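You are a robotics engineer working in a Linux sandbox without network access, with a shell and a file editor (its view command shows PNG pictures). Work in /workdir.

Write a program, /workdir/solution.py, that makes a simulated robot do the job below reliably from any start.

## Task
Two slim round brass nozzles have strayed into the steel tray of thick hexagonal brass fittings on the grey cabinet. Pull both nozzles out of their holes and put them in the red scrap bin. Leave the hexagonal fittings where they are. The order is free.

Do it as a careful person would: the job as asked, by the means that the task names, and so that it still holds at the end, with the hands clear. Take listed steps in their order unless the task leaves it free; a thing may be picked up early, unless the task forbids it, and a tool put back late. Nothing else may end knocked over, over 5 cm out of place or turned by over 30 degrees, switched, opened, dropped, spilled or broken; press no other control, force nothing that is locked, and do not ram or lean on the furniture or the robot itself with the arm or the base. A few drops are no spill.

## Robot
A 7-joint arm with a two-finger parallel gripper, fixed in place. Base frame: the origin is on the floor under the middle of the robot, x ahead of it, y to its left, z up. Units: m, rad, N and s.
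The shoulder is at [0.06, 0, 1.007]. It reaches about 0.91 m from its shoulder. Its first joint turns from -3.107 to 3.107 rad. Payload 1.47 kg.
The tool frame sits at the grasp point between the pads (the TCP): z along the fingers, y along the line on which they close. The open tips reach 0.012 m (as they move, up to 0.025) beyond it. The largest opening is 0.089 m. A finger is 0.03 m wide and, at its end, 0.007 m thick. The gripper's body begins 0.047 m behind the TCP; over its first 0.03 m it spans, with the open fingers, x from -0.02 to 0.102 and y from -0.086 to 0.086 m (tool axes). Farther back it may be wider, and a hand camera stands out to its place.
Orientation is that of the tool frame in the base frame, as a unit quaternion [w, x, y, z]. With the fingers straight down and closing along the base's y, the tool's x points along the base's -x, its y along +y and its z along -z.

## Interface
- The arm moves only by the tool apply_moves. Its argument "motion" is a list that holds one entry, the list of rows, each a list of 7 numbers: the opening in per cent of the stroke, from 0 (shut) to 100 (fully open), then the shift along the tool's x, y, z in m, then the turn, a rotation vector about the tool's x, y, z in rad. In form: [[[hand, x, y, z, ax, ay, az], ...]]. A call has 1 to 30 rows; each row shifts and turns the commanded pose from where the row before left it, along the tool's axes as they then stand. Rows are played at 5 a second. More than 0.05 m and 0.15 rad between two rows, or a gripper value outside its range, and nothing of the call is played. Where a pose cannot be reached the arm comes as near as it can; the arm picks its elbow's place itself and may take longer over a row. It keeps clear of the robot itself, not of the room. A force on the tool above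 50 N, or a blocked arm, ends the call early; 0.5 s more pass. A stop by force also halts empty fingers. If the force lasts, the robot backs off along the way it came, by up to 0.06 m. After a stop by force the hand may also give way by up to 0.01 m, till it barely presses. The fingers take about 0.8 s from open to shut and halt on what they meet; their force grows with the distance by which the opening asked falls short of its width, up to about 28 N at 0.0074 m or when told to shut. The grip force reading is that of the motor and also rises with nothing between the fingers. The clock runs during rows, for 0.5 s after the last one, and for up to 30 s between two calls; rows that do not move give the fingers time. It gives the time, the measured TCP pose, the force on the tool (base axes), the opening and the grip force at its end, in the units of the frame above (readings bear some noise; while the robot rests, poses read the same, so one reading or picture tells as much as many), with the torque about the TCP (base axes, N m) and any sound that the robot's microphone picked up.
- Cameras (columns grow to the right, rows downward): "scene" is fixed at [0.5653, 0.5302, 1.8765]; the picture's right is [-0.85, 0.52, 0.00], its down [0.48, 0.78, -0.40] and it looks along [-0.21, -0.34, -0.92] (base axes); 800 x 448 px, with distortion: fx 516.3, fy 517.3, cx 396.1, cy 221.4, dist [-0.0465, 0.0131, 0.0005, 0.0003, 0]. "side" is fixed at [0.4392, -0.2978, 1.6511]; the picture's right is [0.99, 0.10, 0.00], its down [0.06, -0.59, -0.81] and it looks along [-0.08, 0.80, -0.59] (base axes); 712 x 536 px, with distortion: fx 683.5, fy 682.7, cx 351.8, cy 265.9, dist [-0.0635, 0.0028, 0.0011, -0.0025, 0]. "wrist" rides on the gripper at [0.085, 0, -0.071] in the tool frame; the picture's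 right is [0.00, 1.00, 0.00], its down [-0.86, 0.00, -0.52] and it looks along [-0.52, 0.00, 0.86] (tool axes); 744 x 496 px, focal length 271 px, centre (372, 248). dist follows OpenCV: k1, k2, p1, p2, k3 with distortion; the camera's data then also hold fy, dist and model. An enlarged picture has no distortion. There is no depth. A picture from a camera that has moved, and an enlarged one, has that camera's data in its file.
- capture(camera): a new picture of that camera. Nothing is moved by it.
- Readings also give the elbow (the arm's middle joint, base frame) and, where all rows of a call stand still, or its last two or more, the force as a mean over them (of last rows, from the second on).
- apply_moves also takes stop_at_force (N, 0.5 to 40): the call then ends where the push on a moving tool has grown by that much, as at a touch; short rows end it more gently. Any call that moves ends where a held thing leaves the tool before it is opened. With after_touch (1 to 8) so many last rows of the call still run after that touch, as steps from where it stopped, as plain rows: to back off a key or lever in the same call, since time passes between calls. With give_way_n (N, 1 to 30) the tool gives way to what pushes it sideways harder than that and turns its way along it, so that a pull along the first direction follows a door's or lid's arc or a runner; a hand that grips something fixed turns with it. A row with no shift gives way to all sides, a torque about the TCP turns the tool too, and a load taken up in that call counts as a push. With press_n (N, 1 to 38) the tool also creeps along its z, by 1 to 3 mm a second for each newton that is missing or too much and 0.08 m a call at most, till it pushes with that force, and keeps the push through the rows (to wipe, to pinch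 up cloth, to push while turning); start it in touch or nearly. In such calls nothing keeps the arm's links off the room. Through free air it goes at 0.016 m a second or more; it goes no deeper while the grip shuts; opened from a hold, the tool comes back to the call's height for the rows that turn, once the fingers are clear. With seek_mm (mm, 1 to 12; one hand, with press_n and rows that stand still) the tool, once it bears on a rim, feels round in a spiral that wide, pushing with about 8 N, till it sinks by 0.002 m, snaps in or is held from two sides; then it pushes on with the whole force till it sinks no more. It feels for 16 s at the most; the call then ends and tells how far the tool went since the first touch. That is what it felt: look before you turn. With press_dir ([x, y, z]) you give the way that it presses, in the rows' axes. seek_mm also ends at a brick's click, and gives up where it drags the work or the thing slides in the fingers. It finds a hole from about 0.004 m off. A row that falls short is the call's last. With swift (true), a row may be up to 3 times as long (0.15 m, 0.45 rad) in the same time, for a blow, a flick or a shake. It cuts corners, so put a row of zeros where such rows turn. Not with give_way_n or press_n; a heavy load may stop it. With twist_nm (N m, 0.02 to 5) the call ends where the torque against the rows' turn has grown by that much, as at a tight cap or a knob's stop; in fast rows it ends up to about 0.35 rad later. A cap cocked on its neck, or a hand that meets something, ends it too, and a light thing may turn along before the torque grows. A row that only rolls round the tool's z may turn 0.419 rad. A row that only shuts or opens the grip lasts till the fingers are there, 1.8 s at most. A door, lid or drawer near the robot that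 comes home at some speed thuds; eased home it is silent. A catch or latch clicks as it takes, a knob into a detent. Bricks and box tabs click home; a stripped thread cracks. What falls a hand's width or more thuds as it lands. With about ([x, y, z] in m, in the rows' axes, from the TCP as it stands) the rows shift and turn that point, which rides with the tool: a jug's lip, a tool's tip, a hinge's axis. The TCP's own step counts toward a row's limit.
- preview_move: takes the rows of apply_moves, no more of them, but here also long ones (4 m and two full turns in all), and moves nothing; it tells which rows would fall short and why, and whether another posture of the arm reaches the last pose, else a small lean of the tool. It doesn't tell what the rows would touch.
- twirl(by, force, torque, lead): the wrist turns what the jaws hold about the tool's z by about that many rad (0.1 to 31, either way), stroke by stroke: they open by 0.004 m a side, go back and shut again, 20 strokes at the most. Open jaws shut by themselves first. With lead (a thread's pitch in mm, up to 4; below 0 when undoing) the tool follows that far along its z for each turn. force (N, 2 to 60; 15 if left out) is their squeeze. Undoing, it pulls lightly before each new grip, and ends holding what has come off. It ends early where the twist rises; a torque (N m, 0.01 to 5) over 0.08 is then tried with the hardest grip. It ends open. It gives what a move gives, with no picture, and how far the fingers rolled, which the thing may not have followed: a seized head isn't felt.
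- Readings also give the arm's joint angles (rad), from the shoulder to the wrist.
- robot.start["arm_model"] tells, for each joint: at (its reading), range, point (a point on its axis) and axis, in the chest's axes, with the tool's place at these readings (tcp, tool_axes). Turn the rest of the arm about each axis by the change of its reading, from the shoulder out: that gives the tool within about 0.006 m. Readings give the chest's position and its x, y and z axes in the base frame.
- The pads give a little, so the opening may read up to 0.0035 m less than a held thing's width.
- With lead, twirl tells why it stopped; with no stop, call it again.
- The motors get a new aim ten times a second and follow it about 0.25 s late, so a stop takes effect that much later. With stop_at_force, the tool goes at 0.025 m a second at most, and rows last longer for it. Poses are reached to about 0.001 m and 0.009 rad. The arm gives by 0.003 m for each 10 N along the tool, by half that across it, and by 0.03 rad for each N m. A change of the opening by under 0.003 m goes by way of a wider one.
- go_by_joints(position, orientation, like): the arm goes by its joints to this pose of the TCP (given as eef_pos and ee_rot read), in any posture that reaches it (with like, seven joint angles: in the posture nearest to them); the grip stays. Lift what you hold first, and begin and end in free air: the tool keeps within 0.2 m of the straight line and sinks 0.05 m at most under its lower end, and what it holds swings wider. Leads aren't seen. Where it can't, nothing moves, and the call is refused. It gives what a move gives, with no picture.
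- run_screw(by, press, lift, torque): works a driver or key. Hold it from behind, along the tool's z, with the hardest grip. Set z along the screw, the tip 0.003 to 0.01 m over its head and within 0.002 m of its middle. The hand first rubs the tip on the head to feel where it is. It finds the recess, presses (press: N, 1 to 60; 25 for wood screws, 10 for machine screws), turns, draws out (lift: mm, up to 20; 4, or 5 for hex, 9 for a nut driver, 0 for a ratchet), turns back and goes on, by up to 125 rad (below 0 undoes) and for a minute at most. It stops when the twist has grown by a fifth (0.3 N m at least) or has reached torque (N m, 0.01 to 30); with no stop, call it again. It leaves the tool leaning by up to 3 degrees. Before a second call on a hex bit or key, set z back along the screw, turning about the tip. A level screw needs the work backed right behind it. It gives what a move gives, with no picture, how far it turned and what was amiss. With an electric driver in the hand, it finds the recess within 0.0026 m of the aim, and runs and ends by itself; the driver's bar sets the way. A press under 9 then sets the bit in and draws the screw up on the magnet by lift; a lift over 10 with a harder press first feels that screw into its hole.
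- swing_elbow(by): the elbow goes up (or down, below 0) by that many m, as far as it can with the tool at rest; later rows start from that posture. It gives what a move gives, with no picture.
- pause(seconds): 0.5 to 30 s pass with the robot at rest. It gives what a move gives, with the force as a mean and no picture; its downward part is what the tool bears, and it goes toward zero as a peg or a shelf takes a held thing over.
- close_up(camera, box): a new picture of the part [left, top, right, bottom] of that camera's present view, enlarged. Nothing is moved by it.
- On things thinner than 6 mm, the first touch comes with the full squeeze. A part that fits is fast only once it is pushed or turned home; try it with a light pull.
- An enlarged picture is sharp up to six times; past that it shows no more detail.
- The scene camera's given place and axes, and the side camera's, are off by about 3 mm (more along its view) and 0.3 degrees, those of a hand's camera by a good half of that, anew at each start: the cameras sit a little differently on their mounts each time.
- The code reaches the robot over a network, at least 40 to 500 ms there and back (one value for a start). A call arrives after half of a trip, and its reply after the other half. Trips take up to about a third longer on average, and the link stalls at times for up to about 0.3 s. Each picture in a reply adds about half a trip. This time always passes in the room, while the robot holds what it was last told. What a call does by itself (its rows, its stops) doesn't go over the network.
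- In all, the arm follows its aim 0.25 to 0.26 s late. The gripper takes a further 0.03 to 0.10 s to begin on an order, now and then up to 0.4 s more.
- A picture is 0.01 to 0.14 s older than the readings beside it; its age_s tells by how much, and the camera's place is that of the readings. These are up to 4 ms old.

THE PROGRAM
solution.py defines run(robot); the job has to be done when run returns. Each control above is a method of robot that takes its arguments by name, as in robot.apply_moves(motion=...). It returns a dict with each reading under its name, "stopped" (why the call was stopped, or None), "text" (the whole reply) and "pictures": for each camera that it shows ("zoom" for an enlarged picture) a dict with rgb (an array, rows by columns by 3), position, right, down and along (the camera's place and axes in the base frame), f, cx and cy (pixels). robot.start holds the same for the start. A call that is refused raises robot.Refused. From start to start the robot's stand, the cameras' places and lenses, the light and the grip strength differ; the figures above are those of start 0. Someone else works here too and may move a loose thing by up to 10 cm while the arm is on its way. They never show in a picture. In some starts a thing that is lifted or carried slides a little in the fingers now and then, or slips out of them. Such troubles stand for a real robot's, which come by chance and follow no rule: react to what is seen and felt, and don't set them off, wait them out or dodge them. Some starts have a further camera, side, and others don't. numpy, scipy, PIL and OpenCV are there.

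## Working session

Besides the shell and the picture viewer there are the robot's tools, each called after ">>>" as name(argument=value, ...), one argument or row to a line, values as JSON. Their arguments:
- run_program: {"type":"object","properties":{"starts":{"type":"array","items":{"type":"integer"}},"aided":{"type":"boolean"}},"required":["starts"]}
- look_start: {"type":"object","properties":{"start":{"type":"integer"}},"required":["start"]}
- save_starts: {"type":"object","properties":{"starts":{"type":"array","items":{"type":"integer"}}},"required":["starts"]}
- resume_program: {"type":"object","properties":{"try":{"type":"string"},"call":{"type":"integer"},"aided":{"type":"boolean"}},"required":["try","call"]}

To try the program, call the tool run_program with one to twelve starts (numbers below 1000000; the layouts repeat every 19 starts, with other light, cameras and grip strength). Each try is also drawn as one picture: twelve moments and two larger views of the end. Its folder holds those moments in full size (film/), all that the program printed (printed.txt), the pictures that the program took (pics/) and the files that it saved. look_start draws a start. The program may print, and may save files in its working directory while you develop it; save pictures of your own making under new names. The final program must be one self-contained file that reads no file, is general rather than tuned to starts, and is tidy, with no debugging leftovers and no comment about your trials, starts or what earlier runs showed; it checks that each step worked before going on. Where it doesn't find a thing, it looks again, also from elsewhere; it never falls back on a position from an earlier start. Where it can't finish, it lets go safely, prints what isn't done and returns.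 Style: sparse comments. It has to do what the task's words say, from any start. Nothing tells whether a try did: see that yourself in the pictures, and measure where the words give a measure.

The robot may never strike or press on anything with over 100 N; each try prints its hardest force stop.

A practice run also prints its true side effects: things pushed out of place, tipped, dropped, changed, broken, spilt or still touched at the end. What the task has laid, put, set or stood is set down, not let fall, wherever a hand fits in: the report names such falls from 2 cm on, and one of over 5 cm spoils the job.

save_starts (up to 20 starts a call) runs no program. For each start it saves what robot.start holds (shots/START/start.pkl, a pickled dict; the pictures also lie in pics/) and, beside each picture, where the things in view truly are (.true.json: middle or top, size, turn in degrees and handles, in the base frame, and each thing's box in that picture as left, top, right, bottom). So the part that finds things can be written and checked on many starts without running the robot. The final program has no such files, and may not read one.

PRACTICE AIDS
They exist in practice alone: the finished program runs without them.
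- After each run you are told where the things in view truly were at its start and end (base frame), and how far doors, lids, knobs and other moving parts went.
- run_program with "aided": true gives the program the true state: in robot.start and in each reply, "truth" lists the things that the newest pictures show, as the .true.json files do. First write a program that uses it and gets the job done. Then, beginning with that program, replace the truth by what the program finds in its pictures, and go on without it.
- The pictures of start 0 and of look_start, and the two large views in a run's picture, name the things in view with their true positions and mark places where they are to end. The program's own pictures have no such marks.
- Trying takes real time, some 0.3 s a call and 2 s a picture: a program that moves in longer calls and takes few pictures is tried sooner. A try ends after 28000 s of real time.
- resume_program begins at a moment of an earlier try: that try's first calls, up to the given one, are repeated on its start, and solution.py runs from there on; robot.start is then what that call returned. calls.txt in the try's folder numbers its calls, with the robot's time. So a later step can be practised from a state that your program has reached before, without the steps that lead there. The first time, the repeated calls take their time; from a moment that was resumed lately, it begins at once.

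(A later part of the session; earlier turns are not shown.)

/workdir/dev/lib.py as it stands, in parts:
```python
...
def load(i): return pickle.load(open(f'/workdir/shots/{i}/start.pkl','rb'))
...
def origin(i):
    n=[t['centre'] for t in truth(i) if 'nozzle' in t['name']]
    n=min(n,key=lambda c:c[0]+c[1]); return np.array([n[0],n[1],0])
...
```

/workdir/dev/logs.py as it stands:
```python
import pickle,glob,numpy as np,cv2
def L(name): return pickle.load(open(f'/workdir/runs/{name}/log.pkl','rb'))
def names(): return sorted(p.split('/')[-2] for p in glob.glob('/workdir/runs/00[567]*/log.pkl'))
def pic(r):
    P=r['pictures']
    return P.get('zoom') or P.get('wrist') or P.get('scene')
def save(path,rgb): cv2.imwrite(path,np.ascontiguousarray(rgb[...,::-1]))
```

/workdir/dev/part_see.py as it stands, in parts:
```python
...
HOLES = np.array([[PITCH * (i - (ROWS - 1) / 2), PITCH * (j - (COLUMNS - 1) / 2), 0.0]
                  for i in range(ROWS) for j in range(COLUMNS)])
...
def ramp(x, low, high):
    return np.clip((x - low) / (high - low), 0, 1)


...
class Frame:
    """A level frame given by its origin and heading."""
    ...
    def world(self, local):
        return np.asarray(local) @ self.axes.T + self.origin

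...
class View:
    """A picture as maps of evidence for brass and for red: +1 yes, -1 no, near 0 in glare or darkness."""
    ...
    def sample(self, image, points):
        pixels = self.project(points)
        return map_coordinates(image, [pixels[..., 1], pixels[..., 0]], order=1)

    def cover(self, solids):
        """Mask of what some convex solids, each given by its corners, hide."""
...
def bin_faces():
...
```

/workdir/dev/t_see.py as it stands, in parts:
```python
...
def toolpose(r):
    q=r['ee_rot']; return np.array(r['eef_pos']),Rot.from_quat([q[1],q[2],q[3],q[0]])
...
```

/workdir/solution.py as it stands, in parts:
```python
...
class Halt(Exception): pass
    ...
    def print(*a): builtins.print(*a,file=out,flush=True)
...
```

View /tmp/a.png

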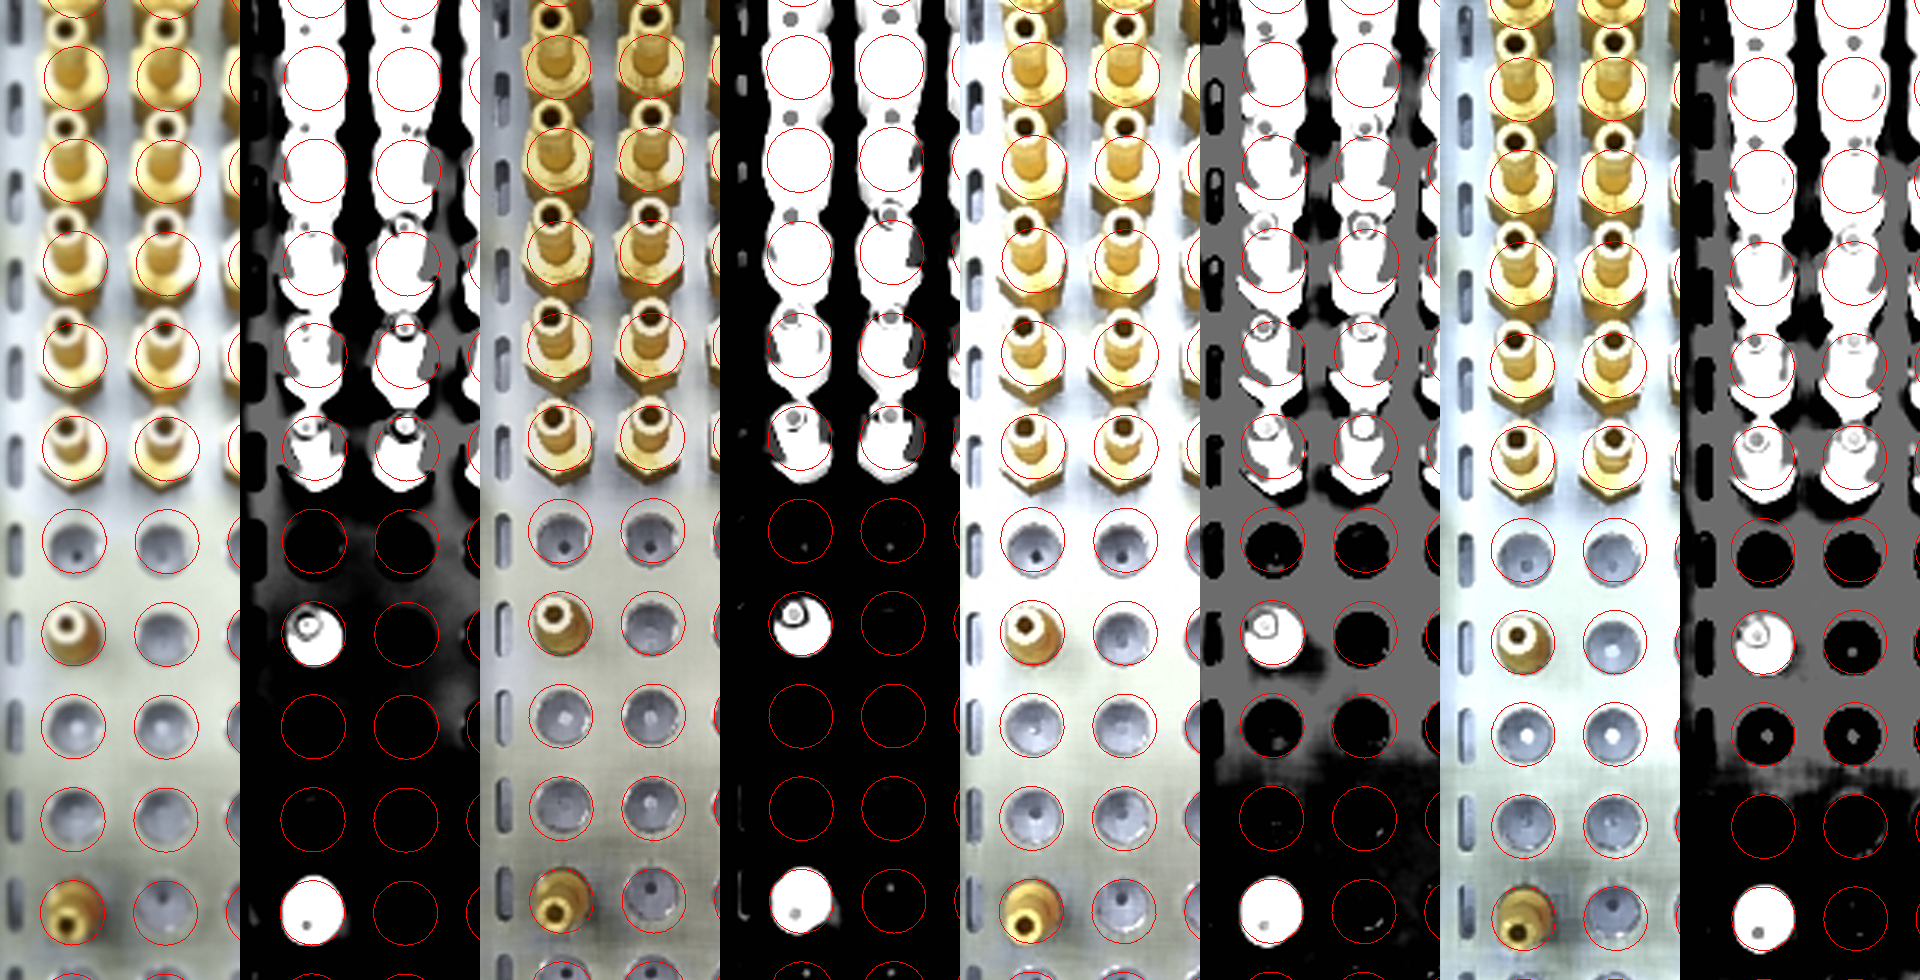

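```bash
cd /workdir/dev && cat > t_hex.py <<'E'
from t_see import *
import pickle
PR=pickle.load(open('/tmp/prep.pkl','rb'))
def rings(view,tray,radius,z,arc):
    feet=tray.world(HOLES); a=np.arctan2(*(view.eye-feet)[:,1::-1].T)[:,None]+np.linspace(-arc,arc,19)
    return feet[:,None]+np.dstack([radius*np.cos(a),radius*np.sin(a),0*a+z])
D=[]
for n,(e,b,t) in PR.items():
    l=dict(L(n)); K=('survey1','survey2'); V=[View(pic(l[k])) for k in K]
    for v,k in zip(V,K):
        v.eye+=toolpose(l[k])[1].apply(e); r,g,bb=(cv2.GaussianBlur(pic(l[k])['rgb'].astype(np.float32),(0,0),.6)*v.gains).transpose(2,0,1)
        v.y=np.minimum(r-bb,1.5*(g-bb)); v.rel=v.y/(v.value+20); v.vis=1-cv2.dilate(v.cover(Frame(*b).world(bin_faces()))|(cv2.blur(v.value,(7,7))<70),np.ones((5,5))).astype(np.float32)
    D.append((V,Frame(*t),Frame(*b)))
for name,f in(('abs',lambda v:ramp(v.y,10,60)),('rel',lambda v:ramp(v.rel,.08,.35))):
 for ri,zi,ro,zo,arc in[(.009,.011,.0135,.003,2),(.009,.011,.0135,.003,3),(.009,.011,.0125,.002,1.5),(.0095,.011,.013,.0,1.5),(.0095,.008,.0135,.0,2),(.009,.011,.013,.0,2.3)]:
    F=[]
    for V,t,b in D:
        s=0;w=1e-3
        for v in V:
            im=f(v); I=rings(v,t,ri,zi,arc); O=rings(v,t,ro,zo,arc); ww=v.sample(v.vis,O).min(1)
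            s=s+(v.sample(im,I).mean(1)-v.sample(im,O).mean(1))*ww; w=w+ww
        F.append((s/w).reshape(12,7)[:,::-1])
    F=np.array(F); print(name,ri,zi,ro,zo,arc,'noz',np.sort(F[:,[1,4],0].ravel())[:4].round(2),'empty',F[:,:6,1:3].max().round(2),'fit',np.sort(F[:,6:].ravel())[-4:].round(2),np.sort(F[:,6:8].ravel())[-2:].round(2))
E
python t_hex.py
```

```text
abs 0.009 0.011 0.0135 0.003 2 noz [0.   0.   0.8  0.83] empty 0.0 fit [0.56 0.57 0.57 0.61] [0.57 0.61]
abs 0.009 0.011 0.0135 0.003 3 noz [0.   0.59 0.59 0.63] empty 0.0 fit [0.42 0.42 0.44 0.45] [0.44 0.45]
abs 0.009 0.011 0.0125 0.002 1.5 noz [0.   0.78 0.79 0.8 ] empty 0.0 fit [0.55 0.55 0.58 0.61] [0.58 0.61]
abs 0.0095 0.011 0.013 0.0 1.5 noz [0.   0.85 0.85 0.85] empty 0.0 fit [0.65 0.65 0.68 0.71] [0.68 0.71]
abs 0.0095 0.008 0.0135 0.0 2 noz [0.   0.   0.77 0.78] empty 0.0 fit [0.62 0.62 0.64 0.64] [0.64 0.64]
abs 0.009 0.011 0.013 0.0 2.3 noz [0.   0.69 0.75 0.75] empty 0.01 fit [0.54 0.55 0.56 0.59] [0.56 0.59]
rel 0.009 0.011 0.0135 0.003 2 noz [0.   0.   0.81 0.83] empty 0.0 fit [0.42 0.43 0.44 0.48] [0.37 0.44]
rel 0.009 0.011 0.0135 0.003 3 noz [0.   0.57 0.57 0.6 ] empty 0.0 fit [0.33 0.33 0.34 0.34] [0.29 0.34]
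rel 0.009 0.011 0.0125 0.002 1.5 noz [0.   0.71 0.76 0.78] empty 0.0 fit [0.37 0.38 0.39 0.41] [0.29 0.41]
rel 0.0095 0.011 0.013 0.0 1.5 noz [0.   0.87 0.88 0.9 ] empty 0.0 fit [0.46 0.47 0.53 0.55] [0.46 0.53]
rel 0.0095 0.008 0.0135 0.0 2 noz [0.   0.   0.81 0.81] empty 0.0 fit [0.49 0.5  0.51 0.51] [0.47 0.5 ]
rel 0.009 0.011 0.013 0.0 2.3 noz [0.   0.69 0.75 0.77] empty 0.0 fit [0.41 0.43 0.45 0.46] [0.39 0.41]
```

```bash
cd /workdir/dev && python -c "
from lib import *
import os
rows=[]
for i in sorted(map(int,os.listdir('../shots'))):
    s=load(i); O=origin(i); p=RT.T@(np.array(s['eef_pos'])-O); sh=RT.T@(np.array([.06,0,0])-O)
    rows.append((round(p[1],3),round(p[0],3),round(p[2],2),round(np.hypot(*(p-sh)[:2]),2),i,tuple(np.round(s['ee_rot'],1).tolist()) if abs(s['ee_rot'][2])<.99 else ''))
for r in sorted(rows,reverse=True): print(*r,end=' | ')
print(); print(load(0).keys())
"; grep -h -A3 -i "preview" ../runs/00[234]*/printed.txt | head -12 | cut -c1-400; grep -h -o "'\?[a-zA-Z ]*held[^\[]*" ../runs/007*/out.txt | sort | uniq -c | head -5
```

```text
0.181 -0.353 1.28 0.3 63  | 0.176 -0.279 1.28 0.31 42  | 0.176 -0.328 1.31 0.31 53  | 0.171 -0.349 1.28 0.3 44  | 0.167 -0.322 1.28 0.31 72  | 0.162 -0.356 1.28 0.32 52  | 0.149 -0.312 1.31 0.31 69  | 0.122 -0.326 1.28 0.31 64  | 0.12 -0.332 1.32 0.29 16  | 0.098 -0.092 1.28 0.43 80  | 0.095 -0.327 1.28 0.29 70  | 0.091 -0.327 1.28 0.29 13  | 0.082 -0.326 1.28 0.29 2  | 0.079 -0.302 1.31 0.3 68  | 0.067 -0.086 1.28 0.43 61  | 0.065 -0.297 1.28 0.3 7  | 0.057 -0.293 1.28 0.3 55  | 0.032 -0.285 1.32 0.3 49  | 0.03 -0.285 1.28 0.3 17  | 0.027 -0.324 1.28 0.28 10  | 0.024 -0.275 1.28 0.29 47  | 0.008 -0.224 1.28 0.28 65  | 0.002 -0.255 1.28 0.35 73  | -0.001 -0.273 1.28 0.28 43  | -0.003 -0.278 1.31 0.29 74  | -0.019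 -0.331 1.32 0.27 51  | -0.023 -0.224 1.28 0.28 76  | -0.023 -0.331 1.28 0.27 48  | -0.026 -0.333 1.33 0.27 54  | -0.027 -0.332 1.3 0.27 78  | -0.054 -0.274 1.28 0.28 14  | -0.071 -0.208 1.28 0.34 77  | -0.08 -0.231 1.28 0.32 9  | -0.08 -0.35 1.28 0.27 67  | -0.088 -0.204 1.28 0.35 56  | -0.093 -0.286 1.32 0.27 66  | -0.094 -0.204 1.28 0.35 18  | -0.098 -0.238 1.28 0.27 4  | -0.103 -0.239 1.28 0.27 8  | -0.103 -0.361 1.28 0.26 59  | -0.109 -0.22 1.28 0.33 71  | -0.11 -0.233 1.28 0.32 75  | -0.122 -0.246 1.33 0.27 0  | -0.122 -0.373 1.28 0.26 6  | -0.127 -0.282 1.31 0.27 11  | -0.131 -0.25 1.3 0.27 46  | -0.132 -0.301 1.28 0.27 5  | -0.134 -0.302 1.28 0.27 81  | -0.155 -0.271 1.28 0.3 15  | -0.173 -0.297 1.28 0.27 79  | -0.182 -0.3 1.31 0.27 3  | -0.192 -0.329 1.23 0.27 62  | -0.193 -0.329 1.23 0.27 58  | -0.193 -0.329 1.23 0.27 50  | -0.201 -0.342 1.28 0.26 1  | -0.207 -0.241 1.28 0.31 57  | -0.236 -0.375 1.31 0.26 12  | -0.255 -0.346 1.28 0.26 45  | -0.257 -0.347 1.32 0.26 60  | 
dict_keys(['stopped', 'text', 'time', 'eef_pos', 'ee_rot', 'force', 'wrist_torque', 'width', 'gripper_force', 'joint angles', 'elbow', 'chest position', 'chest axes', 'pictures', 'arm_model'])
      3  the held thing left the tool; the commanded pose is  
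```

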